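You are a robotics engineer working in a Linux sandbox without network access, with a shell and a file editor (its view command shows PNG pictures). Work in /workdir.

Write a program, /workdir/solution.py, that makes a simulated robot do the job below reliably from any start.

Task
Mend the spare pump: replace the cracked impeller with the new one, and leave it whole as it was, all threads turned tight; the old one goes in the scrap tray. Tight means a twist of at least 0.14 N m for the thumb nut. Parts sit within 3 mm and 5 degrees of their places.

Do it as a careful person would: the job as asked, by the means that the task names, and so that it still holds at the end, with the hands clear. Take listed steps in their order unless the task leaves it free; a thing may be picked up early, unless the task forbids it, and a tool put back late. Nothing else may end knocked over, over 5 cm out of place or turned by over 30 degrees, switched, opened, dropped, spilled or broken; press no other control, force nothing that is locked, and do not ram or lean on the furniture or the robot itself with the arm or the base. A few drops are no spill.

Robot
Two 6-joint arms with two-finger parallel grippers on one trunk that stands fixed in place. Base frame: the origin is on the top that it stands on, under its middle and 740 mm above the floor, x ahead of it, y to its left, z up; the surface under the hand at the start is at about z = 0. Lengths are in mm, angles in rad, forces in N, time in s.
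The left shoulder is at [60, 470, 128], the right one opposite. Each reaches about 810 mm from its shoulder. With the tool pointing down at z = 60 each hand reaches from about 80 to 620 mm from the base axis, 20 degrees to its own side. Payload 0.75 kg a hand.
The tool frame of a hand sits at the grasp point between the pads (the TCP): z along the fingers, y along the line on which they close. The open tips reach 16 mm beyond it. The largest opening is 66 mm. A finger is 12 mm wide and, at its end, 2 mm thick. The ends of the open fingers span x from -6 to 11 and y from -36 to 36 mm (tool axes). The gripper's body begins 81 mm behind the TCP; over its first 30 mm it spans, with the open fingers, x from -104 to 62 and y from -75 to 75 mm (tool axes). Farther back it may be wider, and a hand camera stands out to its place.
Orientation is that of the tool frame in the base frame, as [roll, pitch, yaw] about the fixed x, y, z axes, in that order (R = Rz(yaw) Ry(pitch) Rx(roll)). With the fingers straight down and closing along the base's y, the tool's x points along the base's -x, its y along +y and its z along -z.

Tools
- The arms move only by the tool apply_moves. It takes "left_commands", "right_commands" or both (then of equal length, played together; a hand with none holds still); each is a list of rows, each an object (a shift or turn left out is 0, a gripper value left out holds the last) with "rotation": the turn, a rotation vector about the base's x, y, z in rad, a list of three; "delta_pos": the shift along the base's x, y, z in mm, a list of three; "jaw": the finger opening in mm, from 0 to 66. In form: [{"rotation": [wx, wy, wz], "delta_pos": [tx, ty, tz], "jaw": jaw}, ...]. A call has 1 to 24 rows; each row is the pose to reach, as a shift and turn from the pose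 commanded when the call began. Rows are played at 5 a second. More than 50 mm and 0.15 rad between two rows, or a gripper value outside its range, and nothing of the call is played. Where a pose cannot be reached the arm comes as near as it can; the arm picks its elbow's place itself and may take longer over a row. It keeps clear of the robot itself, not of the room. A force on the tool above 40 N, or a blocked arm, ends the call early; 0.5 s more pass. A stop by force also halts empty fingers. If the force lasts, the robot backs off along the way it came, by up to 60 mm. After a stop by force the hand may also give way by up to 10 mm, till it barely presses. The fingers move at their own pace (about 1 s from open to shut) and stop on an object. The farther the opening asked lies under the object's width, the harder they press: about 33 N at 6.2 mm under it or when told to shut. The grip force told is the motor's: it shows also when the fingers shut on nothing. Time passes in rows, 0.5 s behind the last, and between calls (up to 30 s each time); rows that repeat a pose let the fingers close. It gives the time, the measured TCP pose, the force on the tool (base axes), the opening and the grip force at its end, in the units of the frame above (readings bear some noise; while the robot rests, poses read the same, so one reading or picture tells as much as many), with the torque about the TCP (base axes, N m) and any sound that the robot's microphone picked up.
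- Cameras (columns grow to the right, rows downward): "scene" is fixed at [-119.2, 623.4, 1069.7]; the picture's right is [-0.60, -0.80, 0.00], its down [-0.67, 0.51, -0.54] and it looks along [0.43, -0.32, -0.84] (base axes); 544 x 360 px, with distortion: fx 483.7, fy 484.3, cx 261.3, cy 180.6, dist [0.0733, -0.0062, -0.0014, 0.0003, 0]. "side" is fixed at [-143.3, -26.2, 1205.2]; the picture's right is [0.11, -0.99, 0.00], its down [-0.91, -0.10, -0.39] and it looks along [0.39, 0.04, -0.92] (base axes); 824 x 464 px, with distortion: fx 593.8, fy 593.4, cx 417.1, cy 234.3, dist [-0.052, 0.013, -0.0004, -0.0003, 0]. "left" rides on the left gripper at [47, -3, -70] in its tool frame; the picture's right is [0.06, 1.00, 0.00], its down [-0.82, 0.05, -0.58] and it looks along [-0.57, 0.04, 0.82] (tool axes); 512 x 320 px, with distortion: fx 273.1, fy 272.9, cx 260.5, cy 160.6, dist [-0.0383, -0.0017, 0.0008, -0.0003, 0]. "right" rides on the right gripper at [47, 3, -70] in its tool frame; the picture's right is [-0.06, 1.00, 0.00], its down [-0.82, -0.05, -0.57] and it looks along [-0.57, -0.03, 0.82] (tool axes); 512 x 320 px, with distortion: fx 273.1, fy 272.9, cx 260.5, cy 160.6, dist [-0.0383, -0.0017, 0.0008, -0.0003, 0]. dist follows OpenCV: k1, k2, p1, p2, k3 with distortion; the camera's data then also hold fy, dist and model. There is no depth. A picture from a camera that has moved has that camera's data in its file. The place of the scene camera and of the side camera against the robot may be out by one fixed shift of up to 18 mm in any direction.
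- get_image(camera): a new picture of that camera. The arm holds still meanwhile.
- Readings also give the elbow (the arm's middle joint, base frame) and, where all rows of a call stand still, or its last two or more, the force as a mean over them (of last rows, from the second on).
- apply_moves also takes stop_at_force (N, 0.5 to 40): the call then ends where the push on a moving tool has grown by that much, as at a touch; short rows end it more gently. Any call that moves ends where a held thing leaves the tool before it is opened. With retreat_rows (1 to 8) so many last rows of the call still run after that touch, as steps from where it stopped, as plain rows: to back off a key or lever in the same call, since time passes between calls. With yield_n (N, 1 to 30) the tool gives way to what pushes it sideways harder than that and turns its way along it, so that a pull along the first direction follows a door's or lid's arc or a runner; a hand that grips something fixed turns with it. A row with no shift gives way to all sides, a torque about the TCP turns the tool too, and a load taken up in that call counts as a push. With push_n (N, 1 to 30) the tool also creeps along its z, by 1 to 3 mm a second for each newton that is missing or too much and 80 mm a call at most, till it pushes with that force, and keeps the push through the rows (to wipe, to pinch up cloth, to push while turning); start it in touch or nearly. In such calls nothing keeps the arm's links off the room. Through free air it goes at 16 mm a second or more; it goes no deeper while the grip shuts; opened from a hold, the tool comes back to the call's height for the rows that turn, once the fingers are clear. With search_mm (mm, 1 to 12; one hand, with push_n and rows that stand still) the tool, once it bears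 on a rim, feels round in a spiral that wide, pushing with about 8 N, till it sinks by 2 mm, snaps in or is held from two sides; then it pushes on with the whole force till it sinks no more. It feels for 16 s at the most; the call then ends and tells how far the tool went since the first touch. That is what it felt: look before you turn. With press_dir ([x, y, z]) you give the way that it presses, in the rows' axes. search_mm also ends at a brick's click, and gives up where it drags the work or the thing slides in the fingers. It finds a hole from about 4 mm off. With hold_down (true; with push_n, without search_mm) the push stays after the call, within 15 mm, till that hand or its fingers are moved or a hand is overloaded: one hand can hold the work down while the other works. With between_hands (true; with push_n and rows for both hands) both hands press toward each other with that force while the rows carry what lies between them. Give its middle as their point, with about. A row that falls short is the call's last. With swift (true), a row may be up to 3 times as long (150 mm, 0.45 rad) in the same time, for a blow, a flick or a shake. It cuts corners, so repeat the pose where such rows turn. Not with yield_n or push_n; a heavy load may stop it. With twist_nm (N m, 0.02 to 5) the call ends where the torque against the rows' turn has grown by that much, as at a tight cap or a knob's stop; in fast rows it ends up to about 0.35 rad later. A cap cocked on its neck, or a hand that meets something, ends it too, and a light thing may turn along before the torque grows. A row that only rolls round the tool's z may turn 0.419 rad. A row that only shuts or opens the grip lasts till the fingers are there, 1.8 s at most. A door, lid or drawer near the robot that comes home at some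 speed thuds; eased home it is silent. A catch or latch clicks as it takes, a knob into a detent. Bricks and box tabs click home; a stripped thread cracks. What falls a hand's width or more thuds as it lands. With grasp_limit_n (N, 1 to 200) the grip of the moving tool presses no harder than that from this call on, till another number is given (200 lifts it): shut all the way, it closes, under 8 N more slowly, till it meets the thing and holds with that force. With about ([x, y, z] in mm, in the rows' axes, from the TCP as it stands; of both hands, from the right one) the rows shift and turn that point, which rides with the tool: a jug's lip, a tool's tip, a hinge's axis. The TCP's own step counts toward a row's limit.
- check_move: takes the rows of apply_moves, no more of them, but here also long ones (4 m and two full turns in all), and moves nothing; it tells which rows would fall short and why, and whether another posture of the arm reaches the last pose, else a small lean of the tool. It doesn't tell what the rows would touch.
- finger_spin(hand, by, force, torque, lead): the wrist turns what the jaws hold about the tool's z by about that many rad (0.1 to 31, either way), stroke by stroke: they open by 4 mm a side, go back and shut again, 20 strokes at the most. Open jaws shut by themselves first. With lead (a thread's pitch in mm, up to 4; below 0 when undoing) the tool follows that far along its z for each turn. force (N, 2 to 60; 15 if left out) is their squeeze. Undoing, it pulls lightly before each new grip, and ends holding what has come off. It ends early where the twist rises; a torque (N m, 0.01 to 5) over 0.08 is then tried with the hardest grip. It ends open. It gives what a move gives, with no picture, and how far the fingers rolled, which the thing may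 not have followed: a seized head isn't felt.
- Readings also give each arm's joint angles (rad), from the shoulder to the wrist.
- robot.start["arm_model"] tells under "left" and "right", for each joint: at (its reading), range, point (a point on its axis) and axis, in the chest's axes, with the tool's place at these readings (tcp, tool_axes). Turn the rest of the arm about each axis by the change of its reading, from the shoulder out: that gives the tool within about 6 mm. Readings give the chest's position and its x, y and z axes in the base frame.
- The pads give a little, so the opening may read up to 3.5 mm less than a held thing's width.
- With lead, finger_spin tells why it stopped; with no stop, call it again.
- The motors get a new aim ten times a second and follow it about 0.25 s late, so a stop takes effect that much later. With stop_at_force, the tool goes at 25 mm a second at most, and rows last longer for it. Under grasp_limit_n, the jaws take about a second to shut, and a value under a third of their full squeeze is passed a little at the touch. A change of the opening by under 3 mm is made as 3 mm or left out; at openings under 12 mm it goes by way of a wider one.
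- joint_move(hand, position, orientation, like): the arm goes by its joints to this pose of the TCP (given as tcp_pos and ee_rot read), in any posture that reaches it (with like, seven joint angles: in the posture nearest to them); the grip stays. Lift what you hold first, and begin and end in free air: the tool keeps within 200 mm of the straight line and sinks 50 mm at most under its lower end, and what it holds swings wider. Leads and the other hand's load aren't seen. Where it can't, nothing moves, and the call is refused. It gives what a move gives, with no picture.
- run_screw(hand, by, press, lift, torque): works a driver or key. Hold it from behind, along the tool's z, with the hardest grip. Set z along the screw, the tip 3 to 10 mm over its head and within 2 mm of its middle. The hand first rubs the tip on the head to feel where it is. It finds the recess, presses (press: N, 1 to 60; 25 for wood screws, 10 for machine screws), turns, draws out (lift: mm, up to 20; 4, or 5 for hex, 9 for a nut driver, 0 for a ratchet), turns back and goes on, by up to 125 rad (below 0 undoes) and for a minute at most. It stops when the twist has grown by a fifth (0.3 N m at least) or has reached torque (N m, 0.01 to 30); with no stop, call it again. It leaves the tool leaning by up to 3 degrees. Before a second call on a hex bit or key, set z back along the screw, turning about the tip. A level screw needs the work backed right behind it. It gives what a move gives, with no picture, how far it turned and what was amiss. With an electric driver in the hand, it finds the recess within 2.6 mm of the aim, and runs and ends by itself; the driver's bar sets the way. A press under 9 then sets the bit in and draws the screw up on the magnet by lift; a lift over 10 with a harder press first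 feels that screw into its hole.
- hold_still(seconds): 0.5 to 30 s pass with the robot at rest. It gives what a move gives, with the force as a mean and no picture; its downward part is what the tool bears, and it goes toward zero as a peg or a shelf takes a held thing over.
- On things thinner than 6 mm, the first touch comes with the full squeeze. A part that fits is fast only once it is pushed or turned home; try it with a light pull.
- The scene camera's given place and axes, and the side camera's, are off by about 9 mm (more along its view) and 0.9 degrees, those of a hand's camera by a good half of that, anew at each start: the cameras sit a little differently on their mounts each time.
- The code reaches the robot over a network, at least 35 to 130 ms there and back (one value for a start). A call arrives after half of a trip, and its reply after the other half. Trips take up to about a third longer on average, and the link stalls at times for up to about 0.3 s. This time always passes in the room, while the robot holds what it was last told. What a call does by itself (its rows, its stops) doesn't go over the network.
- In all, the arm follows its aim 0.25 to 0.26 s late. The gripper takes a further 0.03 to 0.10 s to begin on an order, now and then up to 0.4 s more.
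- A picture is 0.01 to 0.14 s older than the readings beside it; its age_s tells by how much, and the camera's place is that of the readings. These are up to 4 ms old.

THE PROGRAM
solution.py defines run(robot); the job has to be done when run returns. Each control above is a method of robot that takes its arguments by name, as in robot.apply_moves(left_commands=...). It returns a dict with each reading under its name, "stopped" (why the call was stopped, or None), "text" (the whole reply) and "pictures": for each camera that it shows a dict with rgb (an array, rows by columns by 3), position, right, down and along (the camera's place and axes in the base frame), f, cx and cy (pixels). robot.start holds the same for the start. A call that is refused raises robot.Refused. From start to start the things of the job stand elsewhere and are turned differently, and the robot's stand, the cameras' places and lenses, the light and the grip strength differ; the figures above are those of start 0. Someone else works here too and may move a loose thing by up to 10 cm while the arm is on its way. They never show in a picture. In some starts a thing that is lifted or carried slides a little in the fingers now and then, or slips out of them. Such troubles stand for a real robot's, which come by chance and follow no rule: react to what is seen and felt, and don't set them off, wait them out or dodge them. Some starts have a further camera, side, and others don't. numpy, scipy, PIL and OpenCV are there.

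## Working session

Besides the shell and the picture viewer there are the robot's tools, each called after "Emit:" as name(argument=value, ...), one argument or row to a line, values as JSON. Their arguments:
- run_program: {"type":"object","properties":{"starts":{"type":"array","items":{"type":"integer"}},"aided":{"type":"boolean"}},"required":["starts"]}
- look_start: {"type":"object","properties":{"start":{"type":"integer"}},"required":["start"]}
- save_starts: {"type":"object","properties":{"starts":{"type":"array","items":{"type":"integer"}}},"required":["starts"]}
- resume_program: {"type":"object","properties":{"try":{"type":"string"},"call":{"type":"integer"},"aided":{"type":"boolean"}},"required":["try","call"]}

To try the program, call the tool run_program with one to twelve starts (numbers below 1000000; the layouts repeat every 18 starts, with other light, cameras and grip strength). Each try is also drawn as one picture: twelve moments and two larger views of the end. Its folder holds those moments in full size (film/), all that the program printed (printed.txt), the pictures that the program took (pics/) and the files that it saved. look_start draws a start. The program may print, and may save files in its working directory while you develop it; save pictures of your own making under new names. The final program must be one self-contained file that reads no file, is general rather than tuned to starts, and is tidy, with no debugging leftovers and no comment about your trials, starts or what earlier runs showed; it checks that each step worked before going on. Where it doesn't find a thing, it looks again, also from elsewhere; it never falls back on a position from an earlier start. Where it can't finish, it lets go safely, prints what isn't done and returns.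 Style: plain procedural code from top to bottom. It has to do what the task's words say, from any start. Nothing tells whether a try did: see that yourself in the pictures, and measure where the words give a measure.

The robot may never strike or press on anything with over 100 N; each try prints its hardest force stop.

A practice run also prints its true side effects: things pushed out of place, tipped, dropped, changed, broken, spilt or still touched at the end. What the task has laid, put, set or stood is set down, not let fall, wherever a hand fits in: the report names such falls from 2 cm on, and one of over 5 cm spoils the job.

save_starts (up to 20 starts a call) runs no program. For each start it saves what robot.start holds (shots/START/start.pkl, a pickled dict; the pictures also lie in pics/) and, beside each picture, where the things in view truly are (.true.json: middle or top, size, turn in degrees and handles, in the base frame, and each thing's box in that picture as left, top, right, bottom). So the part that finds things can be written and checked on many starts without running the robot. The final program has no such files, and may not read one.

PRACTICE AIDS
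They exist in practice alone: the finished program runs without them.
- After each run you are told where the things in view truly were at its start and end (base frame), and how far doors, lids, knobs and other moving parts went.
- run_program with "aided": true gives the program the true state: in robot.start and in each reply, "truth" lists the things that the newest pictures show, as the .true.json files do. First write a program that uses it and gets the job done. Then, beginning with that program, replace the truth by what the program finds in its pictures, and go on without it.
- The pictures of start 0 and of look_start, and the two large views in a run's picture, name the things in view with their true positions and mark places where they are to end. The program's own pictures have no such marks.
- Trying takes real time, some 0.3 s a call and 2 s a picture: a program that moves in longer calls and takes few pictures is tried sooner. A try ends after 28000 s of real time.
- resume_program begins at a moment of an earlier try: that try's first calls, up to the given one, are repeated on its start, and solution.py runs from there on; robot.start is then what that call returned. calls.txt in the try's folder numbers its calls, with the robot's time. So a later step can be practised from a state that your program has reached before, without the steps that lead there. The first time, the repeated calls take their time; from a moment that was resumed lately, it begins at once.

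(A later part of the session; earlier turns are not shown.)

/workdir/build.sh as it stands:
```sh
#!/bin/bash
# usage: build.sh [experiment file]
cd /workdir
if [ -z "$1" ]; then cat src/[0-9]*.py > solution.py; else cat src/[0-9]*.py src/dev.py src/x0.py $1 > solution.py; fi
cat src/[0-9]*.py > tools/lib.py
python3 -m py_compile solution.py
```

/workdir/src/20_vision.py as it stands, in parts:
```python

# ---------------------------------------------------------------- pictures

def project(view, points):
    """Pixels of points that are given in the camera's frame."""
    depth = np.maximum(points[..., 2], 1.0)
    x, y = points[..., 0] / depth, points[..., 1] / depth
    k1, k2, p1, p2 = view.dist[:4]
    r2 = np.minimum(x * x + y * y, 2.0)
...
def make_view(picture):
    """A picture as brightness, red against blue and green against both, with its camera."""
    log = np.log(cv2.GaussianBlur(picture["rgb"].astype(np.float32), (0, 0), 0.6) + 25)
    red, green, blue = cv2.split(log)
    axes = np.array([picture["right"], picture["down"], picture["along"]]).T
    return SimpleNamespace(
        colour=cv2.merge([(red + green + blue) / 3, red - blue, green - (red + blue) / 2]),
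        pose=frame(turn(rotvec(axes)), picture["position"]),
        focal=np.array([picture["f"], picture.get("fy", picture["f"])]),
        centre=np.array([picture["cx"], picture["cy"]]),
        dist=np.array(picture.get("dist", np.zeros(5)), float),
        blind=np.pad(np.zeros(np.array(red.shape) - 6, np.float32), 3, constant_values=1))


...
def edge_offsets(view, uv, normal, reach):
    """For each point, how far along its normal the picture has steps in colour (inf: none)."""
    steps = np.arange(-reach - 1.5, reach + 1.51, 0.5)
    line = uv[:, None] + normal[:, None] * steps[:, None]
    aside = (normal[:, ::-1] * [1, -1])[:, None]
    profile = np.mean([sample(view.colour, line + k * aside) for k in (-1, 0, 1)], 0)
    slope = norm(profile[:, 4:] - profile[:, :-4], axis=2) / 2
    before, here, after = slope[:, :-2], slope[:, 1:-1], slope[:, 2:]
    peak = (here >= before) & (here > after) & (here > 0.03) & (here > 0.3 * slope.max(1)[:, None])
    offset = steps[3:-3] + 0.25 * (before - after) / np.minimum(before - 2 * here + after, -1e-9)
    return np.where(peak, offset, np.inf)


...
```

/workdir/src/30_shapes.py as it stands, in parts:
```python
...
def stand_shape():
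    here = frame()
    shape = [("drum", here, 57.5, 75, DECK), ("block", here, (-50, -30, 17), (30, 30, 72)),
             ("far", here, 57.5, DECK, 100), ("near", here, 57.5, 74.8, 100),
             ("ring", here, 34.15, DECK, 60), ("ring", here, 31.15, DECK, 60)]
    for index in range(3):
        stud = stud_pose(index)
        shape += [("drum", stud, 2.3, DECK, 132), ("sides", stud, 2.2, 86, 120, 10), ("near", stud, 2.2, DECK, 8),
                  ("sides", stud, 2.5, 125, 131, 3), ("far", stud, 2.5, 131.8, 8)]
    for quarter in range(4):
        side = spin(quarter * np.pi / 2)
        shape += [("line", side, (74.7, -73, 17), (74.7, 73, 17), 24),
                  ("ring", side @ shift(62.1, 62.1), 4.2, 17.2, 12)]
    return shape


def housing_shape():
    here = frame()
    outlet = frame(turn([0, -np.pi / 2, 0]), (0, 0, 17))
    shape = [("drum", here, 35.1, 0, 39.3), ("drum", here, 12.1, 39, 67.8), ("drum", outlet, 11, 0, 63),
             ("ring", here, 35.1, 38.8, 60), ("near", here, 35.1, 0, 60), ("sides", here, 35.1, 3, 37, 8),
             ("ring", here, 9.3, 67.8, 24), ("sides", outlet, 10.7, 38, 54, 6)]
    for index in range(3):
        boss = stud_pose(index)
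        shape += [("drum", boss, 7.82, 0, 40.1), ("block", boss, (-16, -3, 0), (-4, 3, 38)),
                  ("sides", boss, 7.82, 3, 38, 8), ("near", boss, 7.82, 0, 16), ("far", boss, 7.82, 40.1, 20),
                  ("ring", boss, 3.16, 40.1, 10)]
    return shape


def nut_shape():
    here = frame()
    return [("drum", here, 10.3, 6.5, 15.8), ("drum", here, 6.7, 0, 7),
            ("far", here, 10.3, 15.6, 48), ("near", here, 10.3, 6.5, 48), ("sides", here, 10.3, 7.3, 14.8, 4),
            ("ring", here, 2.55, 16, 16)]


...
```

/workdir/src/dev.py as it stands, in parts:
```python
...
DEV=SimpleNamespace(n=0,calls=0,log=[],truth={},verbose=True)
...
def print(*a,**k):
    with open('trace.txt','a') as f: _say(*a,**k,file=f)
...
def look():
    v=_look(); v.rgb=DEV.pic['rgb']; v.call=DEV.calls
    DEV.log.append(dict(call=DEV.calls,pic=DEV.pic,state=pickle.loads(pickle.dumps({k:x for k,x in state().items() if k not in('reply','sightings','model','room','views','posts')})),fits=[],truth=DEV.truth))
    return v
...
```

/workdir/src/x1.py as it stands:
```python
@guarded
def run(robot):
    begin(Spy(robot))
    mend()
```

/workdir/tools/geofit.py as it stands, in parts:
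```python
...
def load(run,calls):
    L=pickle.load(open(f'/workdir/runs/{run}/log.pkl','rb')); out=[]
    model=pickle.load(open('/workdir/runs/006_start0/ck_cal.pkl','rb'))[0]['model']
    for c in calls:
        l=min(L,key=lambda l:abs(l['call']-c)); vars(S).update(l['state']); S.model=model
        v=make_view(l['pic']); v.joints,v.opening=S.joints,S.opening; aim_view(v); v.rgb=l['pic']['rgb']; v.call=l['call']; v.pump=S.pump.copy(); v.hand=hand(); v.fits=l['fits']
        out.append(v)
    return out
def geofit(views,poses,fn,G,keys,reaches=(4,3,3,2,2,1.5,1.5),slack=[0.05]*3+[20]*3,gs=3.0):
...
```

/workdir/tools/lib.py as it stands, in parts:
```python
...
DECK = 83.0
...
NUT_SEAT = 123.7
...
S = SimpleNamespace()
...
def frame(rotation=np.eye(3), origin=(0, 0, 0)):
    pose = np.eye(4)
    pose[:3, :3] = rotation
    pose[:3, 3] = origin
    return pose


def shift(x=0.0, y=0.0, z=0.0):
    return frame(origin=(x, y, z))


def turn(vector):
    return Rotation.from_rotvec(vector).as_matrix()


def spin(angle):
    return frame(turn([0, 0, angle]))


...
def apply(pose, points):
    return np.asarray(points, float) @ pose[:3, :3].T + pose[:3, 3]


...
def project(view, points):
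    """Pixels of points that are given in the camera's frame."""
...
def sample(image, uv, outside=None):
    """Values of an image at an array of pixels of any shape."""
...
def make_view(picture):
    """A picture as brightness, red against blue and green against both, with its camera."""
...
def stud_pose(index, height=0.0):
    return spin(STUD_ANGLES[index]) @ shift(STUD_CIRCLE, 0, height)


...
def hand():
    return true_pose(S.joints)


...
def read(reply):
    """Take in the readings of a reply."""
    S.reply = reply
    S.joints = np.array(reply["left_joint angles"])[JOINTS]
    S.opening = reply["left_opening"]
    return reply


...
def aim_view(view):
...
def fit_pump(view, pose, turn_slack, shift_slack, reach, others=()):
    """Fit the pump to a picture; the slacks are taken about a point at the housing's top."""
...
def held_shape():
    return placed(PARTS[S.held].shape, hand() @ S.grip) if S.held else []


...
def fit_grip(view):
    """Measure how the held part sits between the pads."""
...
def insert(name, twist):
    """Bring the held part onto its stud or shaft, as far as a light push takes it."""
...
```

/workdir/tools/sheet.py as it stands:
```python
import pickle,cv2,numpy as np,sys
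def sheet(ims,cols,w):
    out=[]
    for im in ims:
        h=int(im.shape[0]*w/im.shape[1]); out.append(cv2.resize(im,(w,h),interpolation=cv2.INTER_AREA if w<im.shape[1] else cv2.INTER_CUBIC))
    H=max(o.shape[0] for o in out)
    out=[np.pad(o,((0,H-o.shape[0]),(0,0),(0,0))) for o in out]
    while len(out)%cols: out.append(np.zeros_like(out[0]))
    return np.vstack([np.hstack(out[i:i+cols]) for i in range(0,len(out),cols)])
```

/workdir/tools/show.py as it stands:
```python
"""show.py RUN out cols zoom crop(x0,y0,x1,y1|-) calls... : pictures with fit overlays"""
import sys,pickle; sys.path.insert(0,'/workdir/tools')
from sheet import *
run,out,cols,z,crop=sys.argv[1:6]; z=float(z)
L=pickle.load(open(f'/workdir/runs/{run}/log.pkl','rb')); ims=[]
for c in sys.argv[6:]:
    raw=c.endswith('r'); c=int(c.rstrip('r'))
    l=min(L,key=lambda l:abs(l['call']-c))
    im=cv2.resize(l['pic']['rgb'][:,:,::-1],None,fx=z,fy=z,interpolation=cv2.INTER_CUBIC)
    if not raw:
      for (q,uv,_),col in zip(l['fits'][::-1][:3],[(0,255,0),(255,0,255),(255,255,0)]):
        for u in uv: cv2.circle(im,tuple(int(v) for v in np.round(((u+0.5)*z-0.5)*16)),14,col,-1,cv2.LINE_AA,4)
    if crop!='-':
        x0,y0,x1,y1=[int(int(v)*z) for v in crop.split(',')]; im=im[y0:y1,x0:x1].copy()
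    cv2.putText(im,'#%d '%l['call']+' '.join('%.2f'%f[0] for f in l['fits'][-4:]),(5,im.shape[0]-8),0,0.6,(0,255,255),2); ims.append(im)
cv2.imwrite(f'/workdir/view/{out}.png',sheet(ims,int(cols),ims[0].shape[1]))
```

```bash
cd /workdir; grep -v "pump fit" runs/032_start13/trace.txt | sed 's/  */ /g' | cut -c1-1500 | grep -E "seat|name|line_up" | cut -c1-900 | head -70
```

```text
 #616 t1053 line_up() hand [ 84.49 172.1 38.22] lean [-0.27 0.1 ] yaw-146.9 F [-0.5, -0.1, 3.1] Tz 0.03 jaw 30.3 0.1
seat [116.24 97.23 123.7 ] heading -2.5546985126298978
 est-seat [ 0.74 -2.02 26.97] tilt [-0.22 0.97] | true thumb nut [131.0, 104.0, 161.0] 1 F [0.0, -0.4, 2.8]
 #627 t1070 line_up(20.5, 0.4) hand [-20.26 -45.27 162.53] lean [0.2 0.55] yaw68.3 F [-1.3, -2.2, 2.6] Tz 0.0 jaw 20.0 33.2
 est-seat [ 0.03 -0.07 17.62] tilt [-0.05 -0.14] | true thumb nut [131.0, 106.0, 152.0] 0 F [-1.3, -2.2, 2.6]
 #635 t1083 line_up(20.5, 0.4) hand [-20. -44.76 160.94] lean [0.29 0.77] yaw68.2 F [0.6, -3.7, 1.9] Tz 0.02 jaw 20.0 33.2
[{'name': 'new impeller', 'centre': [150.0, 150.0, 96.0], 'size': [50.0, 50.0, 22.0], 'yaw': 0.0, 'tilt': 1, 'foot_top_z': [85.0, 108.0]}, {'name': 'pump housing', 'centre': [146.0, 150.0, 117.0], 'size': [103.0, 121.0, 68.0], 'yaw': -90.0, 'tilt': 0, 'foot_top_z': [83.0, 151.0]}, {'name': 'thumb nut', 'centre': [198.0, 150.0, 132.0], 'size': [21.0, 21.0, 16.0], 'yaw': 80.0, 'tilt': 0, 'foot_top_z': [124.0, 140.0]}, {'name': 'thumb nut', 'centre': [130.0, 194.0, 132.0], 'size': [21.0, 21.0, 16.0], 'yaw': -1.0, 'tilt': 0, 'foot_top_z': [124.0, 140.0]}, {'name': 'thumb nut', 'centre': [131.0, 106.0, 150.0], 'size': [21.0, 21.0, 16.0], 'yaw': -137.0, 'tilt': 0, 'foot_top_z': [142.0, 158.0]}, {'name': 'scrap', 'top': [135.0, -70.0, 4.0], 'size': [124.0, 94.0], 'yaw': -90.0},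 {'name': 'scrap tray', 'centre': [135.0, -70.0, 14.0], 'size': [130.0, 100.0, 28.0], 'yaw': -90.0, 'tilt': 0, 'foot_to
 est-seat [ 0.53 0.44 15.57] tilt [ 0.01 -0.13] | true thumb nut [131.0, 106.0, 150.0] 0 F [0.6, -3.7, 1.9]
 est-seat [ 0.46 0.28 15.45] tilt [-0.17 -0.47] | true thumb nut [131.0, 106.0, 150.0] 0 F [0.6, -3.7, 1.9]
 est-seat [ 0.54 -0.12 14.26] tilt [-0.19 -0.3 ] | true thumb nut [131.0, 106.0, 149.0] 0 F [0.3, -1.0, 0.9]
 est-seat [ 0.65 -0.28 14.16] tilt [-0.22 -0.2 ] | true thumb nut [131.0, 106.0, 149.0] 0 F [0.3, -1.0, 0.9]
 est-seat [ 0.75 -0.83 12.68] tilt [-0.26 0.03] | true thumb nut [132.0, 105.0, 147.0] 1 F [0.6, -1.8, 1.6]
 est-seat [ 0.85 -0.81 12.6 ] tilt [-0.32 0.24] | true thumb nut [132.0, 105.0, 147.0] 1 F [0.6, -1.8, 1.6]
 est-seat [ 1.02 -1.79 11.13] tilt [-0.37 0.58] | true thumb nut [132.0, 105.0, 146.0] 1 F [-0.5, -1.6, 2.5]
 est-seat [ 1.13 -1.01 10.8 ] tilt [-0.41 0.4 ] | true thumb nut [132.0, 105.0, 146.0] 1 F [-0.5, -1.6, 2.5]
 est-seat [ 1.28 -0.48 9.63] tilt [-0.46 0.33] | true thumb nut [132.0, 105.0, 145.0] 1 F [-0.1, -1.4, 2.3]
 est-seat [ 1.2 -1.25 9.9 ] tilt [-0.4 0.43] | true thumb nut [132.0, 105.0, 145.0] 1 F [-0.1, -1.4, 2.3]
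 est-seat [ 1.21 -0.98 5.84] tilt [-0.39 0.37] | true thumb nut [132.0, 105.0, 141.0] 1 F [-0.3, -0.4, 2.2]
 est-seat [ 1.37 -1.32 6.4 ] tilt [-0.31 0.61] | true thumb nut [132.0, 105.0, 141.0] 1 F [-0.3, -0.4, 2.2]
 est-seat [ 1.43 -1.76 6.4 ] tilt [-0.33 0.73] | true thumb nut [132.0, 105.0, 141.0] 1 F [-0.8, -0.9, 9.1]
 est-seat [ 1.49 -1.24 6.27] tilt [-0.2 0.63] | true thumb nut [132.0, 105.0, 141.0] 1 F [-0.8, -0.9, 9.1]
 est-seat [-0.05 1.03 20.22] tilt [-0.06 -1.3 ] | true thumb nut [131.0, 107.0, 155.0] 1 F [-0.7, 2.4, -3.4]
 #665 t1107 line_up(20.5, 0.4) hand [-21.12 -45.49 161.95] lean [ 0.07 -0.15] yaw67.9 F [0.0, -0.4, 0.1] Tz 0.01 jaw 20.0 33.4
 est-seat [-0.48 -0.75 16.45] tilt [-0.12 0.31] | true thumb nut [130.0, 105.0, 151.0] 0 F [0.0, -0.4, 0.1]
 #668 t1111 line_up(20.5, 0.4) hand [-20.3 -45.26 161.84] lean [ 0.11 -0.05] yaw68.3 F [0.5, -1.2, 2.2] Tz 0.01 jaw 20.0 33.3
 est-seat [ 0.2 -0.2 16.46] tilt [-0.1 0.19] | true thumb nut [131.0, 106.0, 151.0] 0 F [0.5, -1.2, 2.2]
 est-seat [ 0.08 -0.29 16.02] tilt [-0.25 0.18] | true thumb nut [131.0, 106.0, 151.0] 0 F [0.5, -1.2, 2.2]
 est-seat [ 0.04 0.16 13.97] tilt [-0.25 0.18] | true thumb nut [131.0, 106.0, 149.0] 0 F [-0.1, -0.6, 2.4]
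 est-seat [ 0.18 0.07 14.07] tilt [-0.4 0.02] | true thumb nut [131.0, 106.0, 149.0] 0 F [-0.1, -0.6, 2.4]
 est-seat [ 0.22 0.1 11.26] tilt [-0.4 0.02] | true thumb nut [131.0, 106.0, 146.0] 0 F [-0.4, 0.0, 2.1]
 est-seat [ 0.26 0.52 11.51] tilt [-0.45 0.13] | true thumb nut [131.0, 106.0, 146.0] 0 F [-0.4, 0.0, 2.1]
 est-seat [ 0.23 0.87 10.06] tilt [-0.45 0.13] | true thumb nut [131.0, 106.0, 145.0] 0 F [-0.8, -1.2, 1.8]
 est-seat [0.41 0.74 9.96] tilt [-0.54 0.25] | true thumb nut [131.0, 106.0, 145.0] 0 F [-0.8, -1.2, 1.8]
 est-seat [0.95 0.28 7.37] tilt [-0.66 0.29] | true thumb nut [131.0, 106.0, 142.0] 0 F [0.4, -1.5, 2.2]
 est-seat [0.74 0.34 6.99] tilt [-0.52 -0.02] | true thumb nut [131.0, 106.0, 142.0] 0 F [0.4, -1.5, 2.2]
 est-seat [0.79 0.05 6.41] tilt [-0.53 0.09] | true thumb nut [131.0, 106.0, 141.0] 0 F [-0.1, -1.5, 11.7]
 est-seat [0.81 0.11 6.16] tilt [-0.37 0.1 ] | true thumb nut [131.0, 106.0, 141.0] 0 F [-0.1, -1.5, 11.7]
 est-seat [0.82 0.11 6.16] tilt [-0.37 0.1 ] | true thumb nut [131.0, 106.0, 141.0] 0 F [0.0, 2.6, 10.9]
 est-seat [0.83 0. 6.11] tilt [-0.25 0.03] | true thumb nut [131.0, 106.0, 141.0] 0 F [0.0, 2.6, 10.9]
 est-seat [ 0.15 -0.38 20.46] tilt [ 0.03 -0.66] | true thumb nut [131.0, 105.0, 155.0] 1 F [0.0, -0.6, -3.7]
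 #694 t1128 line_up(20.5, 0.4) hand [-20.59 -45.47 160.54] lean [-0.13 -0.47] yaw68.4 F [0.5, -5.0, 1.8] Tz 0.02 jaw 20.0 33.1
 est-seat [-0.1 -0.41 15.32] tilt [-0.08 0.3 ] | true thumb nut [131.0, 106.0, 150.0] 1 F [0.5, -5.0, 1.8]
 #698 t1134 line_up(20.5, 0.4) hand [-20.83 -45.06 162.22] lean [-0.32 -0.44] yaw68.6 F [0.8, -2.6, 2.5] Tz 0.0 jaw 20.0 32.8
 est-seat [-0.45 -0.05 16.88] tilt [0.11 0.21] | true thumb nut [130.0, 106.0, 151.0] 1 F [0.8, -2.6, 2.5]
 est-seat [-0.42 -0.15 16.65] tilt [-0. 0.26] | true thumb nut [130.0, 106.0, 151.0] 1 F [0.8, -2.6, 2.5]
 est-seat [ 0.68 0.83 14.02] tilt [-0.11 0.19] | true thumb nut [131.0, 107.0, 149.0] 1 F [-0.3, -2.3, 1.2]
 est-seat [ 0.23 0.57 14.27] tilt [-0.1 0.48] | true thumb nut [131.0, 107.0, 149.0] 1 F [-0.3, -2.3, 1.2]
 est-seat [ 1.54 -0.79 14.28] tilt [-0.44 0.84] | true thumb nut [133.0, 106.0, 149.0] 1 F [0.9, -2.2, 1.9]
 est-seat [ 2.15 -0.26 13.9 ] tilt [-0.56 0.48] | true thumb nut [133.0, 106.0, 149.0] 0 F [0.9, -2.2, 1.9]
 est-seat [ 2.1 0.2 11.86] tilt [-0.56 0.48] | true thumb nut [133.0, 106.0, 147.0] 1 F [0.4, -2.3, 0.8]
 est-seat [ 2.19 0.03 11.8 ] tilt [-0.71 0.23] | true thumb nut [133.0, 106.0, 147.0] 1 F [0.4, -2.3, 0.8]
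 est-seat [ 2.46 -1.53 9.8 ] tilt [-0.76 0.51] | true thumb nut [133.0, 105.0, 145.0] 1 F [0.4, -0.9, 1.9]
 est-seat [ 2.58 -1.04 9.65] tilt [-0.79 0.36] | true thumb nut [133.0, 105.0, 144.0] 1 F [0.4, -0.9, 1.9]
 est-seat [2.58 0.66 6.44] tilt [-0.81 0.12] | true thumb nut [133.0, 106.0, 142.0] 1 F [0.4, -0.7, 3.5]
 est-seat [2.44 0.14 6.83] tilt [-0.67 0.28] | true thumb nut [133.0, 106.0, 142.0] 1 F [0.4, -0.7, 3.5]
 est-seat [2.39 0.5 6.25] tilt [-0.66 0.23] | true thumb nut [133.0, 106.0, 141.0] 0 F [-1.0, 1.8, 10.5]
 est-seat [2.4 0.27 6.16] tilt [-0.5 0.35] | true thumb nut [133.0, 106.0, 141.0] 0 F [-1.0, 1.8, 10.5]
```

```bash
cd /workdir && grep -E "pump fit|fit_grip" runs/032_start13/trace.txt | sed 's/  */ /g' | sed -n '1,16p'; python3 tools/show.py 032_start13 a 1 3 - 637
```

```text
 #625 pump fit 0.85 [-0.41 0.46 -0.07] [-0.77 -1.2 0.03]
 #625 fit_grip share 0.78 [-1.19 0.3 21.22] tilt [-0.56 -0.04] yaw -78.1
 #628 pump fit 0.89 [-0.23 0.15 -0.01] [ 0.13 -0.16 -0.69]
 #628 fit_grip share 0.84 [-1.38 0.35 21.68] tilt [-0.71 -0.04] yaw -78.3
 #637 pump fit 0.91 [-0.01 -0.01 0.02] [ 0.12 0.36 -0.1 ]
 #637 fit_grip share 0.81 [-1.59 0.36 21.91] tilt [-0.34 0.01] yaw -78.3
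 #640 pump fit 0.89 [ 0.02 0.02 -0.03] [-0.1 0.11 0.15]
 #640 fit_grip share 0.77 [-1.55 0.34 21.87] tilt [-0.41 0.04] yaw -78.3
 #643 pump fit 0.91 [0.04 0.02 0. ] [-0.1 0.01 0.09]
 #643 fit_grip share 0.78 [-1.57 0.34 21.88] tilt [-0.56 0.15] yaw -78.4
 #646 pump fit 0.91 [-0.1 -0.02 -0.01] [ 0.07 -0.77 0.13]
 #646 fit_grip share 0.78 [-1.67 0.2 22.01] tilt [-0.46 0.17] yaw -77.9
 #649 pump fit 0.91 [ 0.06 -0.03 0.03] [ 0.09 0.71 -0.12]
 #649 fit_grip share 0.80 [-1.6 0.14 21.92] tilt [-0.5 0.15] yaw -77.7
 #652 pump fit 0.90 [ 0.15 0.04 -0.1 ] [-0.05 0.3 -0.46]
 #652 fit_grip share 0.78 [-1.58 0.09 21.92] tilt [-0.64 0.08] yaw -77.4
```

View /workdir/view/a.png

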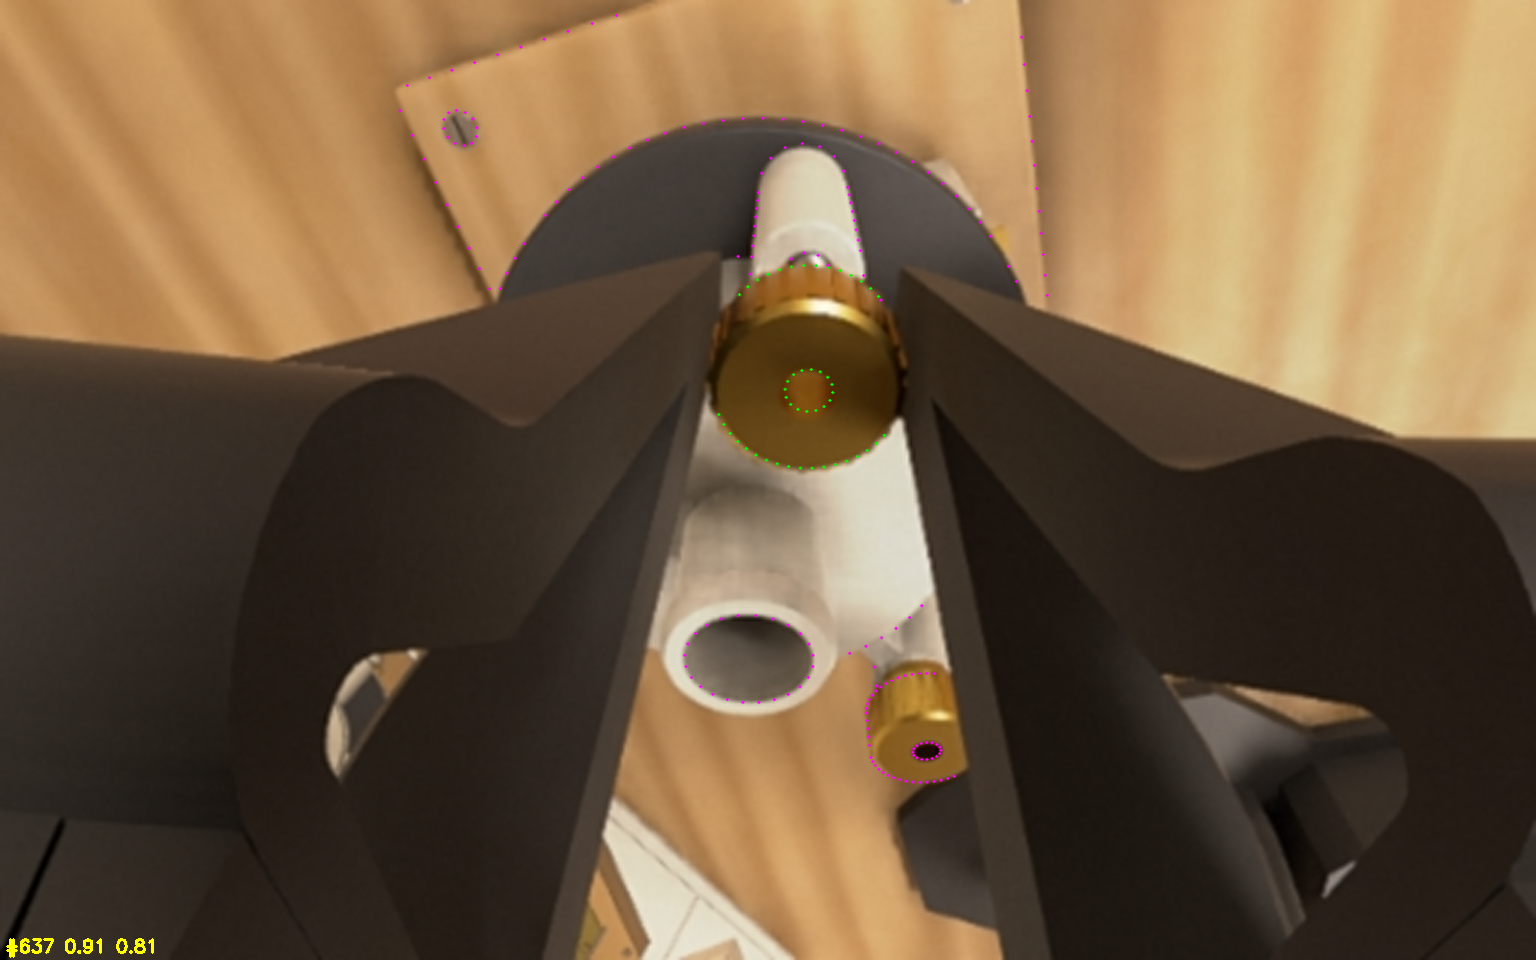

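```bash
cd /workdir && cat > tools/t_nut.py <<'E'
import sys,pickle; sys.path.insert(0,'/workdir/tools')
from lib import *
np.set_printoptions(precision=2,suppress=True,linewidth=200)
L=pickle.load(open('/workdir/runs/032_start13/log.pkl','rb'))
st,_=pickle.load(open('/workdir/runs/031_start13/ck_598.pkl','rb'))
for l in L:
    if l['call'] not in (637,640,643,646): continue
    vars(S).update(st); vars(S).update(l['state'])
    cp=l['fits'][0][2]; cn=l['fits'][1][2]
    pump=cp@shift(z=-120)
    v=make_view(l['pic'])
    stud=pump@stud_pose(2)
    print(l['call'],'axis px',3*(project(v,apply(stud,[[0,0,83],[0,0,123],[0,0,132.5],[0,0,158]]))+.5)-.5)
    nut=cn@inv(shift(z=10))@S.grip
    print(' nut px',3*(project(v,apply(nut,[[0,0,0],[0,0,16]]))+.5)-.5,'in pump',apply(inv(pump)@nut,[[0,0,0],[0,0,16]])-apply(stud_pose(2),[0,0,NUT_SEAT]))
    print(' cam in pump',inv(pump)[:3,3], 'mount',S.mount[:3,3])
E
python3 tools/t_nut.py
```

```text
637 axis px [[802.51 188.19]
 [806.5  273.22]
 [807.81 301.21]
 [812.48 401.81]]
 nut px [[805.89 326.45]
 [808.51 390.36]] in pump [[ 0.45  0.3  15.45]
 [ 0.41  0.17 31.45]]
 cam in pump [-29.17 -85.88 231.44] mount [ 40.42  -4.88 -71.  ]
640 axis px [[804.99 193.76]
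 [809.22 280.21]
 [810.61 308.75]
 [815.58 411.59]]
 nut px [[805.79 326.28]
 [808.47 390.38]] in pump [[ 0.66 -0.25 14.16]
 [ 0.6  -0.31 30.16]]
 cam in pump [-29.03 -86.08 230.24] mount [ 40.42  -4.88 -71.  ]
643 axis px [[807.79 200.26]
 [812.21 288.19]
 [813.67 317.31]
 [818.9  422.66]]
 nut px [[805.73 326.35]
 [808.65 390.8 ]] in pump [[ 0.89 -0.77 12.6 ]
 [ 0.8  -0.71 28.6 ]]
 cam in pump [-28.92 -86.2  228.88] mount [ 40.42  -4.88 -71.  ]
646 axis px [[809.43 205.38]
 [813.86 294.71]
 [815.33 324.41]
 [820.61 432.38]]
 nut px [[804.51 326.6 ]
 [807.32 390.74]] in pump [[ 1.17 -0.96 10.8 ]
 [ 1.05 -0.85 26.8 ]]
 cam in pump [-28.87 -86.05 227.37] mount [ 40.42  -4.88 -71.  ]
```

```bash
cd /workdir && cat > tools/t_nut.py <<'E'
import sys,pickle; sys.path.insert(0,'/workdir/tools')
import lib
from lib import *
np.set_printoptions(precision=2,suppress=True,linewidth=200)
L=pickle.load(open('/workdir/runs/032_start13/log.pkl','rb'))
st,_=pickle.load(open('/workdir/runs/031_start13/ck_598.pkl','rb'))
old=lib.edge_offsets
def lin(view, uv, normal, reach):
    steps = np.arange(-reach - 1.5, reach + 1.51, 0.5)
    line = uv[:, None] + normal[:, None] * steps[:, None]
    aside = (normal[:, ::-1] * [1, -1])[:, None]
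    profile = np.mean([sample(view.rgb, line + k * aside) for k in (-1, 0, 1)], 0)
    profile = (profile / profile.mean(1)[:, None]) @ np.array([[1/3,1,-.5],[1/3,0,1],[1/3,-1,-.5]])
    slope = norm(profile[:, 4:] - profile[:, :-4], axis=2) / 2
    before, here, after = slope[:, :-2], slope[:, 1:-1], slope[:, 2:]
    peak = (here >= before) & (here > after) & (here > 0.03) & (here > 0.3 * slope.max(1)[:, None])
    offset = steps[3:-3] + 0.25 * (before - after) / np.minimum(before - 2 * here + after, -1e-9)
    return np.where(peak, offset, np.inf)
for op in (old,lin):
  lib.edge_offsets=op; E=[]
  for l in L:
    if len(l['fits'])<2 or l['call']<620: continue
    vars(S).update(st); vars(S).update(l['state'])
    v=make_view(l['pic']); v.rgb=cv2.GaussianBlur(l['pic']['rgb'].astype(np.float32),(0,0),0.6)+25
    v.joints,v.opening=S.joints,S.opening; aim_view(v)
    for k in range(3):
        pose,share=fit_pump(v,S.pump,0.004,2.0,6,held_shape()); S.correction=S.pump@inv(pose)@S.correction; aim_view(v)
        fit_grip(v)
    est=apply(inv(S.pump)@hand()@S.grip,[0,0,8])+[150,150,0]
    t=min([t for t in l['truth'] if 'nut' in t['name']],key=lambda t:norm(t['centre']-est))
    E.append(np.r_[t['centre']-est,S.grip[:3,3],np.degrees(S.grip[:2,2]),share])
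  E=np.array(E); print(op.__name__,E.mean(0),E.std(0))
E
OMP_NUM_THREADS=1 python3 tools/t_nut.py; ls tools; ls runs | head -60 | tr '\n' ' '
```

```text
edge_offsets [ 0.99 -0.58  3.07 -1.68  0.24 21.81 -0.01  0.15  0.9 ] [0.28 0.28 0.27 0.13 0.1  0.12 0.47 0.24 0.02]
lin [ 1.   -0.19  1.92 -1.13  0.13 20.68 -0.24  0.16  0.89] [0.26 0.28 0.28 0.13 0.09 0.18 0.61 0.29 0.02]
Ts.pkl
base.py
col.py
fing1.py
fric.py
g2.py
g3.py
g4.py
geo1.py
geofit.py
kin1.py
lib.py
mos.py
obs.py
sheet.py
show.py
sum.py
t_cand.py
t_nut.py
t_ret.py
t_sur.py
tr.sh
vis.py
002_start1 003_start0 004_start0 005_start0 005_start3 006_start0 007_start0 008_start0 009_start0 009_start3 010_start0 011_start0 012_start0 013_start0 014_start0 015_start0 016_start0 017_start0 018_start0 019_start0 020_start0 021_start0 022_start0 022_start1 022_start2 022_start3 022_start4 022_start5 022_start6 022_start7 022_start8 023_start10 023_start11 023_start12 023_start13 023_start14 023_start15 023_start16 023_start17 023_start9 024_start0 025_start0 026_start0 027_start0 028_start0 029_start0 030_start0 030_start1 030_start2 030_start3 031_start13 031_start14 031_start16 031_start17 031_start4 031_start5 031_start8 031_start9 032_start13 
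```

```bash
cd /workdir && cat tools/geofit.py | head -70; python3 - <<'E'
import json
for t in json.load(open('/workdir/shots/13/pics/000_scene.true.json')): print(t) if isinstance(t,dict) else print(t)
E
```

```text
import sys,pickle; sys.path.insert(0,'/workdir/tools')
from lib import *
import lib
from sheet import sheet
np.set_printoptions(precision=2,suppress=True,linewidth=200)
def load(run,calls):
    L=pickle.load(open(f'/workdir/runs/{run}/log.pkl','rb')); out=[]
    model=pickle.load(open('/workdir/runs/006_start0/ck_cal.pkl','rb'))[0]['model']
    for c in calls:
        l=min(L,key=lambda l:abs(l['call']-c)); vars(S).update(l['state']); S.model=model
        v=make_view(l['pic']); v.joints,v.opening=S.joints,S.opening; aim_view(v); v.rgb=l['pic']['rgb']; v.call=l['call']; v.pump=S.pump.copy(); v.hand=hand(); v.fits=l['fits']
        out.append(v)
    return out
def geofit(views,poses,fn,G,keys,reaches=(4,3,3,2,2,1.5,1.5),slack=[0.05]*3+[20]*3,gs=3.0):
    G=dict(G); poses=list(poses)
    for reach in reaches:
        shape=fn(G); n=len(views); rows=[]; rhs=[]
        H=np.zeros((6*n+len(keys),)*2); g=np.zeros(len(H)); sh=[]
        for i,(v,T) in enumerate(zip(views,poses)):
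            tc=inv(v.pose)@T; eye=inv(tc)[:3,3]
            P,D=outline(shape,eye); uv=project(v,apply(tc,P)); al=project(v,apply(tc,P+0.1*D))-uv
            nn=al[:,::-1]*[1,-1]/(norm(al,axis=1)[:,None]+1e-9)
            ok=(sample(v.blind,uv,1)<0.1)&~hidden(P,eye,shape)
            off=edge_offsets(v,uv,nn,reach); gap=np.clip(off[np.arange(len(off)),np.abs(off).argmin(1)],-99,99)
            w=ok*(np.abs(gap)<reach)/(1+(3*gap/reach)**2); sh.append(np.mean(np.abs(gap[ok])<1))
            J=np.zeros((len(P),len(H)))
            for k,e in enumerate(np.eye(6)*1e-5): J[:,6*i+k]=((project(v,apply(tc@nudge(e),P))-uv)*nn).sum(1)/1e-5
            for k,key in enumerate(keys):
                P2=outline(fn({**G,key:G[key]+1e-5}),eye)[0]
                J[:,6*n+k]=((project(v,apply(tc,P2))-uv)*nn).sum(1)/1e-5
            H+=J.T@(J*w[:,None]); g+=J.T@(w*gap)
        H+=np.diag(np.r_[np.tile(1/np.square(slack),n),np.full(len(keys),1/gs**2)])
        x=np.linalg.solve(H,g); sd=np.sqrt(np.diag(inv(H)))*0.5
        poses=[T@nudge(x[6*i:6*i+6]) for i,T in enumerate(poses)]
        for k,key in enumerate(keys): G[key]+=x[6*n+k]
    print('shares',np.array(sh))
    print({k:'%.2f+-%.2f'%(G[k],s) for k,s in zip(keys,sd[6*n:])})
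    return G,poses
def draw(views,poses,shape,crop=(130,0,410,210),z=3,cols=2,name='out',others=()):
    ims=[]
    for v,T in zip(views,poses):
        im=cv2.resize(v.rgb[:,:,::-1],None,fx=z,fy=z,interpolation=cv2.INTER_CUBIC)
        for u in edges_in_view(v,shape,T,others)[1]: cv2.circle(im,tuple(int(a) for a in np.round(((u+0.5)*z-0.5)*16)),16,(0,255,0),-1,cv2.LINE_AA,4)
        x0,y0,x1,y1=[int(c*z) for c in crop]; im=im[y0:y1,x0:x1].copy()
        cv2.putText(im,'#%s'%v.call,(5,im.shape[0]-8),0,0.6,(0,255,255),2); ims.append(im)
    cv2.imwrite(f'/workdir/view/{name}.png',sheet(ims,cols,ims[0].shape[1]))
time_s
things
```

```bash
cd /workdir && python3 - <<'E'
import re
s=open('src/20_vision.py').read()
s=s.replace('''    profile = np.mean([sample(view.colour, line + k * aside) for k in (-1, 0, 1)], 0)
    slope''','''    profile = np.mean([sample(view.rgb, line + k * aside) for k in (-1, 0, 1)], 0)
    profile = profile / profile.mean(1)[:, None] @ CHANNELS
    slope''')
s=s.replace('''    log = np.log(cv2.GaussianBlur(picture["rgb"].astype(np.float32), (0, 0), 0.6) + 25)
    red, green, blue = cv2.split(log)
''','''    rgb = cv2.GaussianBlur(picture["rgb"].astype(np.float32), (0, 0), 0.6) + 25
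''')
s=s.replace('''        colour=cv2.merge([(red + green + blue) / 3, red - blue, green - (red + blue) / 2]),
''','''        rgb=rgb, colour=np.log(rgb) @ CHANNELS,
''')
s=s.replace("np.array(red.shape) - 6","np.array(rgb.shape[:2]) - 6")
s=s.replace('''    """A picture as brightness, red against blue and green against both, with its camera."""''','''    """A picture, also in the three CHANNELS, with its camera."""''')
s=s.replace('''# ---------------------------------------------------------------- pictures

''','''# ---------------------------------------------------------------- pictures

# Columns: brightness, red against blue ("warm"), green against both.
CHANNELS = np.array([[1 / 3, 1, -0.5], [1 / 3, 0, 1], [1 / 3, -1, -0.5]], np.float32)


''')
open('src/20_vision.py','w').write(s)
s=open('src/dev.py').read()
s=s.replace("v.rgb=DEV.pic['rgb']; ","")
open('src/dev.py','w').write(s)
E
./build.sh src/x1.py
cat > tools/g5.py <<'E'
import sys,pickle,glob; sys.path.insert(0,'/workdir/tools')
from geofit import *
def model(G):
    here=frame(); sh=[("drum", here, 57.5, 75, DECK), ("block", here, (-50, -30, 17), (30, 30, 72)),
             ("far", here, G['deck'], DECK, 100), ("near", here, G['deck'], G['under'], 100)]
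    for index in range(3):
        stud = stud_pose(index)
        sh += [("drum", stud, 2.3, DECK, 132)]
    for quarter in range(4):
        side = spin(quarter * np.pi / 2)
        sh += [("line", side, (G['plate'], -73, G['pz']), (G['plate'], 73, G['pz']), 24),
                  ("ring", side @ shift(G['screw'], G['screw']), G['sr'], G['sz'], 12)]
    here=shift(z=DECK)
    outlet = here@frame(turn([0, -np.pi / 2, 0]), (0, 0, G['oz']))
    sh += [("drum", here, G['hr']-.1, 0, G['ht']+.3), ("drum", here, 12, 39, G['iz']), ("drum", outlet, G['or'], 0, 63),
             ("ring", here, G['hr'], G['ht'], 60), ("near", here, G['hr'], 0, 60), ("sides", here, G['hr'], 3, 37, 8),
             ("ring", here, G['ir'], G['iz'], 24), ("sides", outlet, G['or'], 38, 54, 6)]
    for index in range(3):
        boss = here@stud_pose(index)
        sh += [("drum", boss, G['br'], 0, G['bz']), ("block", boss, (-16, -3, 0), (-4, 3, 38)),
                  ("sides", boss, G['br'], 3, 38, 8), ("near", boss, G['br'], 0, 16), ("far", boss, G['br'], G['bz'], 20)]
        if index in GONE: 
            sh+=[("ring", boss, G['bh'], G['bz'], 10),("sides", stud_pose(index), G['st'], 125, 131, 3), ("far", stud_pose(index), G['st'], G['stz'], 8)]
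        else:
            nut=stud_pose(index,NUT_SEAT)
            sh+=[("drum", nut, G['nr'], G['nlo'], G['nhi']), ("drum", nut, 6.7, 0, 7),
            ("far", nut, G['nr'], G['nhi'], 48), ("near", nut, G['nr'], G['nlo'], 48), ("sides", nut, G['nr'], 7.3, 14.8, 4),
            ("ring", nut, G['nh'], G['nz'], 16)]
    return sh
G=dict(deck=57.5,under=74.8,plate=74.7,pz=17,screw=62.1,sr=4.2,sz=17.2,oz=17,hr=35.1,ht=38.8,iz=67.8,ir=9.3,br=7.82,bz=40.1,nr=10.3,nlo=6.5,nhi=15.6,nh=2.55,nz=16); G['or']=10.7
G.update(bh=3.16,st=2.5,stz=131.8)
for GONE,count in (((),6),((0,),5),((0,1),4)):
  views=[];poses=[]
  for d in sorted(glob.glob('/workdir/runs/03[01]_*')):
    L=pickle.load(open(d+'/log.pkl','rb')); st=pickle.load(open(sorted(glob.glob(d+'/ck_*'))[0],'rb'))[0]
    for l in L:
        s=l['state']
        if l['call']>150 or l['call']<7 or s['held'] or len(s['fitted'])!=count or not l['fits'] or l['fits'][-1][0]<0.75: continue
        vars(S).update(st); vars(S).update(s)
        v=make_view(l['pic']); v.joints,v.opening=S.joints,S.opening; aim_view(v)
        T=v.pose@l['fits'][-1][2]@shift(z=-120)
        if norm(T[:3,3]-S.pump[:3,3])<30: views.append(v); poses.append(T)
  print(GONE,len(views))
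  G2,_=geofit(views,poses,model,G,[k for k in G if GONE or k not in('bh','st','stz')],reaches=(3,2,2,1.5,1.5))
E
OMP_NUM_THREADS=1 python3 tools/g5.py 2>&1 | grep -v "^ 0\.\|shares" | cut -c1-700
```

```text
() 72
{'deck': '57.57+-0.02', 'under': '75.12+-0.15', 'plate': '74.60+-0.03', 'pz': '16.98+-0.10', 'screw': '61.73+-0.03', 'sr': '4.16+-0.02', 'sz': '19.61+-0.10', 'oz': '16.93+-0.07', 'hr': '35.02+-0.01', 'ht': '38.74+-0.05', 'iz': '67.84+-0.06', 'ir': '9.21+-0.01', 'br': '7.82+-0.01', 'bz': '39.27+-0.39', 'nr': '10.31+-0.01', 'nlo': '6.66+-0.05', 'nhi': '15.02+-0.05', 'nh': '2.56+-0.01', 'nz': '16.10+-0.05', 'or': '10.61+-0.02'}
(0,) 13
{'deck': '57.44+-0.06', 'under': '73.74+-0.60', 'plate': '74.48+-0.13', 'pz': '17.17+-0.35', 'screw': '61.78+-0.14', 'sr': '4.41+-0.06', 'sz': '18.62+-0.46', 'oz': '16.65+-0.17', 'hr': '35.04+-0.02', 'ht': '38.76+-0.15', 'iz': '67.62+-0.19', 'ir': '9.41+-0.02', 'br': '7.86+-0.02', 'bz': '40.08+-0.20', 'nr': '10.43+-0.02', 'nlo': '6.69+-0.18', 'nhi': '14.95+-0.17', 'nh': '2.67+-0.02', 'nz': '15.98+-0.17', 'or': '10.57+-0.02', 'bh': '3.62+-0.05', 'st': '2.48+-0.05', 'stz': '131.38+-0.25'}
(0, 1) 9
{'deck': '57.58+-0.04', 'under': '74.56+-0.33', 'plate': '74.57+-0.10', 'pz': '17.06+-0.26', 'screw': '61.53+-0.10', 'sr': '4.33+-0.05', 'sz': '19.34+-0.33', 'oz': '16.89+-0.11', 'hr': '35.03+-0.02', 'ht': '38.77+-0.11', 'iz': '67.72+-0.26', 'ir': '9.42+-0.06', 'br': '7.80+-0.02', 'bz': '40.25+-0.12', 'nr': '10.36+-0.02', 'nlo': '6.58+-0.18', 'nhi': '15.02+-0.16', 'nh': '2.68+-0.02', 'nz': '16.02+-0.16', 'or': '10.55+-0.03', 'bh': '3.58+-0.03', 'st': '2.45+-0.03', 'stz': '131.64+-0.14'}
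```

```bash
cd /workdir && python3 - <<'E'
s=open('src/30_shapes.py').read()
s=s.replace('(74.7, -73, 17), (74.7, 73, 17)','(74.6, -73, 17), (74.6, 73, 17)').replace('shift(62.1, 62.1), 4.2, 17.2','shift(61.7, 61.7), 4.2, 19.5').replace('57.5, 74.8, 100','57.5, 75, 100')
s=s.replace('35.1','35').replace('outlet, 10.7','outlet, 10.6').replace('3.16, 40.1','3.6, 40.1').replace('131.8','131.6')
s=s.replace('''("drum", here, 10.3, 6.5, 15.8)''','''("drum", here, 10.33, 6.6, 15.2)''').replace('10.3, 15.6, 48','10.33, 15, 48').replace('10.3, 6.5, 48','10.33, 6.6, 48').replace('10.3, 7.3, 14.8','10.33, 7.3, 14.3').replace('2.55, 16','2.6, 16')
open('src/30_shapes.py','w').write(s)
E
./build.sh src/x1.py
cat > tools/g6.py <<'E'
import sys,pickle,glob; sys.path.insert(0,'/workdir/tools')
from geofit import *
def model(G):
    here=frame(); sh=[("drum", here, 57.5, 75, DECK), ("block", here, (-50, -30, 17), (30, 30, 72)),
             ("far", here, 57.5, DECK, 100), ("near", here, 57.5, 75, 100),("ring", here, G['g1'], DECK, 60), ("ring", here, G['g2'], DECK, 60)]
    for index in range(3):
        stud = stud_pose(index)
        sh += [("drum", stud, 2.3, DECK, 132), ("sides", stud, G['s1'], 86, 120, 10), ("near", stud, G['s1'], DECK, 8),
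                  ("sides", stud, G['s2'], 125, 131, 3), ("far", stud, G['s2'], G['sz'], 8)]
    for quarter in range(4):
        side = spin(quarter * np.pi / 2)
        sh += [("line", side, (74.6, -73, 17), (74.6, 73, 17), 24), ("ring", side @ shift(61.7, 61.7), 4.2, 19.5, 12)]
    here=shift(z=85)
    sh += [("drum", here, G['ir'], 0, G['it']), ("far", here, G['ir'], G['it'], 60), ("near", here, G['ir'], G['ib'], 60),
             ("drum", here, G['hr'], 0, G['hz']), ("ring", here, G['hr'], G['hz'], 30), ("sides", here, G['hr'], 13, 20, 4)]
    for quarter in range(4):
        vane = here@spin(quarter * np.pi / 2)
        sh += [("block", vane, (8, -G['vw'], 1), (25.1, G['vw'], G['vz']))]
        sh += [("line", vane, (10, side, G['vz']), (24, side, G['vz']), 6) for side in (-G['vw'], G['vw'])]
        if not CAPON: sh+=[("line", vane, (G['q'], -2.4, 22), (G['q'], 2.4, 22), 4)]
    if CAPON:
        here=shift(z=107.6)
        sh+=[("drum", here, G['cr'], G['cb'], G['ct']), ("far", here, G['cr'], G['ct'], 56), ("near", here, G['cr'], G['cb'], 56),("sides", here, G['cr'], 1, 10, 6)]
    return sh
G=dict(g1=34.15,g2=31.15,s1=2.2,s2=2.5,sz=131.6,ir=25.1,it=2.3,ib=0.2,hr=8.5,hz=21.3,vw=1.25,vz=12.1,cr=7.65,ct=10.3,cb=0,q=3.25)
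for CAPON,count in ((True,2),(False,1)):
  views=[];poses=[]
  for d in sorted(glob.glob('/workdir/runs/03[01]_*')):
    L=pickle.load(open(d+'/log.pkl','rb')); st=pickle.load(open(sorted(glob.glob(d+'/ck_*'))[0],'rb'))[0]
    for l in L:
        s=l['state']
        if s['held'] or len(s['fitted'])!=count or not l['fits'] or l['fits'][0][0]<0.7: continue
        vars(S).update(st); vars(S).update(s)
        v=make_view(l['pic']); v.joints,v.opening=S.joints,S.opening; aim_view(v)
        T=v.pose@l['fits'][0][2]@shift(z=-120)
        if norm(T[:3,3]-S.pump[:3,3])<30: views.append(v); poses.append(T)
  print(CAPON,len(views))
  G2,_=geofit(views,poses,model,G,[k for k in G if (k!='q' if CAPON else k[0]!='c')],reaches=(3,2,2,1.5,1.5))
E
OMP_NUM_THREADS=1 python3 tools/g6.py 2>&1 | grep -v "^ 0\.\|shares" | cut -c1-700
sed -i 's/for op in (old,lin)/for op in (old,)/' tools/t_nut.py; OMP_NUM_THREADS=1 python3 tools/t_nut.py
```

```text
True 18
{'g1': '34.07+-0.01', 'g2': '31.31+-0.01', 's1': '2.34+-0.01', 's2': '2.55+-0.01', 'sz': '131.69+-0.05', 'ir': '24.96+-0.02', 'it': '3.30+-0.06', 'ib': '1.61+-0.18', 'hr': '8.37+-0.02', 'hz': '19.93+-0.17', 'vw': '1.18+-0.01', 'vz': '12.69+-0.04', 'cr': '7.58+-0.01', 'ct': '9.94+-0.04', 'cb': '0.08+-0.06'}
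False 28
{'g1': '34.07+-0.01', 'g2': '31.31+-0.01', 's1': '2.34+-0.01', 's2': '2.49+-0.01', 'sz': '131.87+-0.03', 'ir': '24.97+-0.01', 'it': '3.18+-0.04', 'ib': '1.74+-0.13', 'hr': '8.38+-0.01', 'hz': '21.49+-0.04', 'vw': '1.16+-0.01', 'vz': '12.76+-0.03', 'q': '3.00+-0.01'}
edge_offsets [ 0.99  0.12  0.95 -0.85  0.07 19.58  0.35  0.06  0.91] [0.26 0.27 0.28 0.16 0.06 0.16 0.79 0.24 0.02]
```

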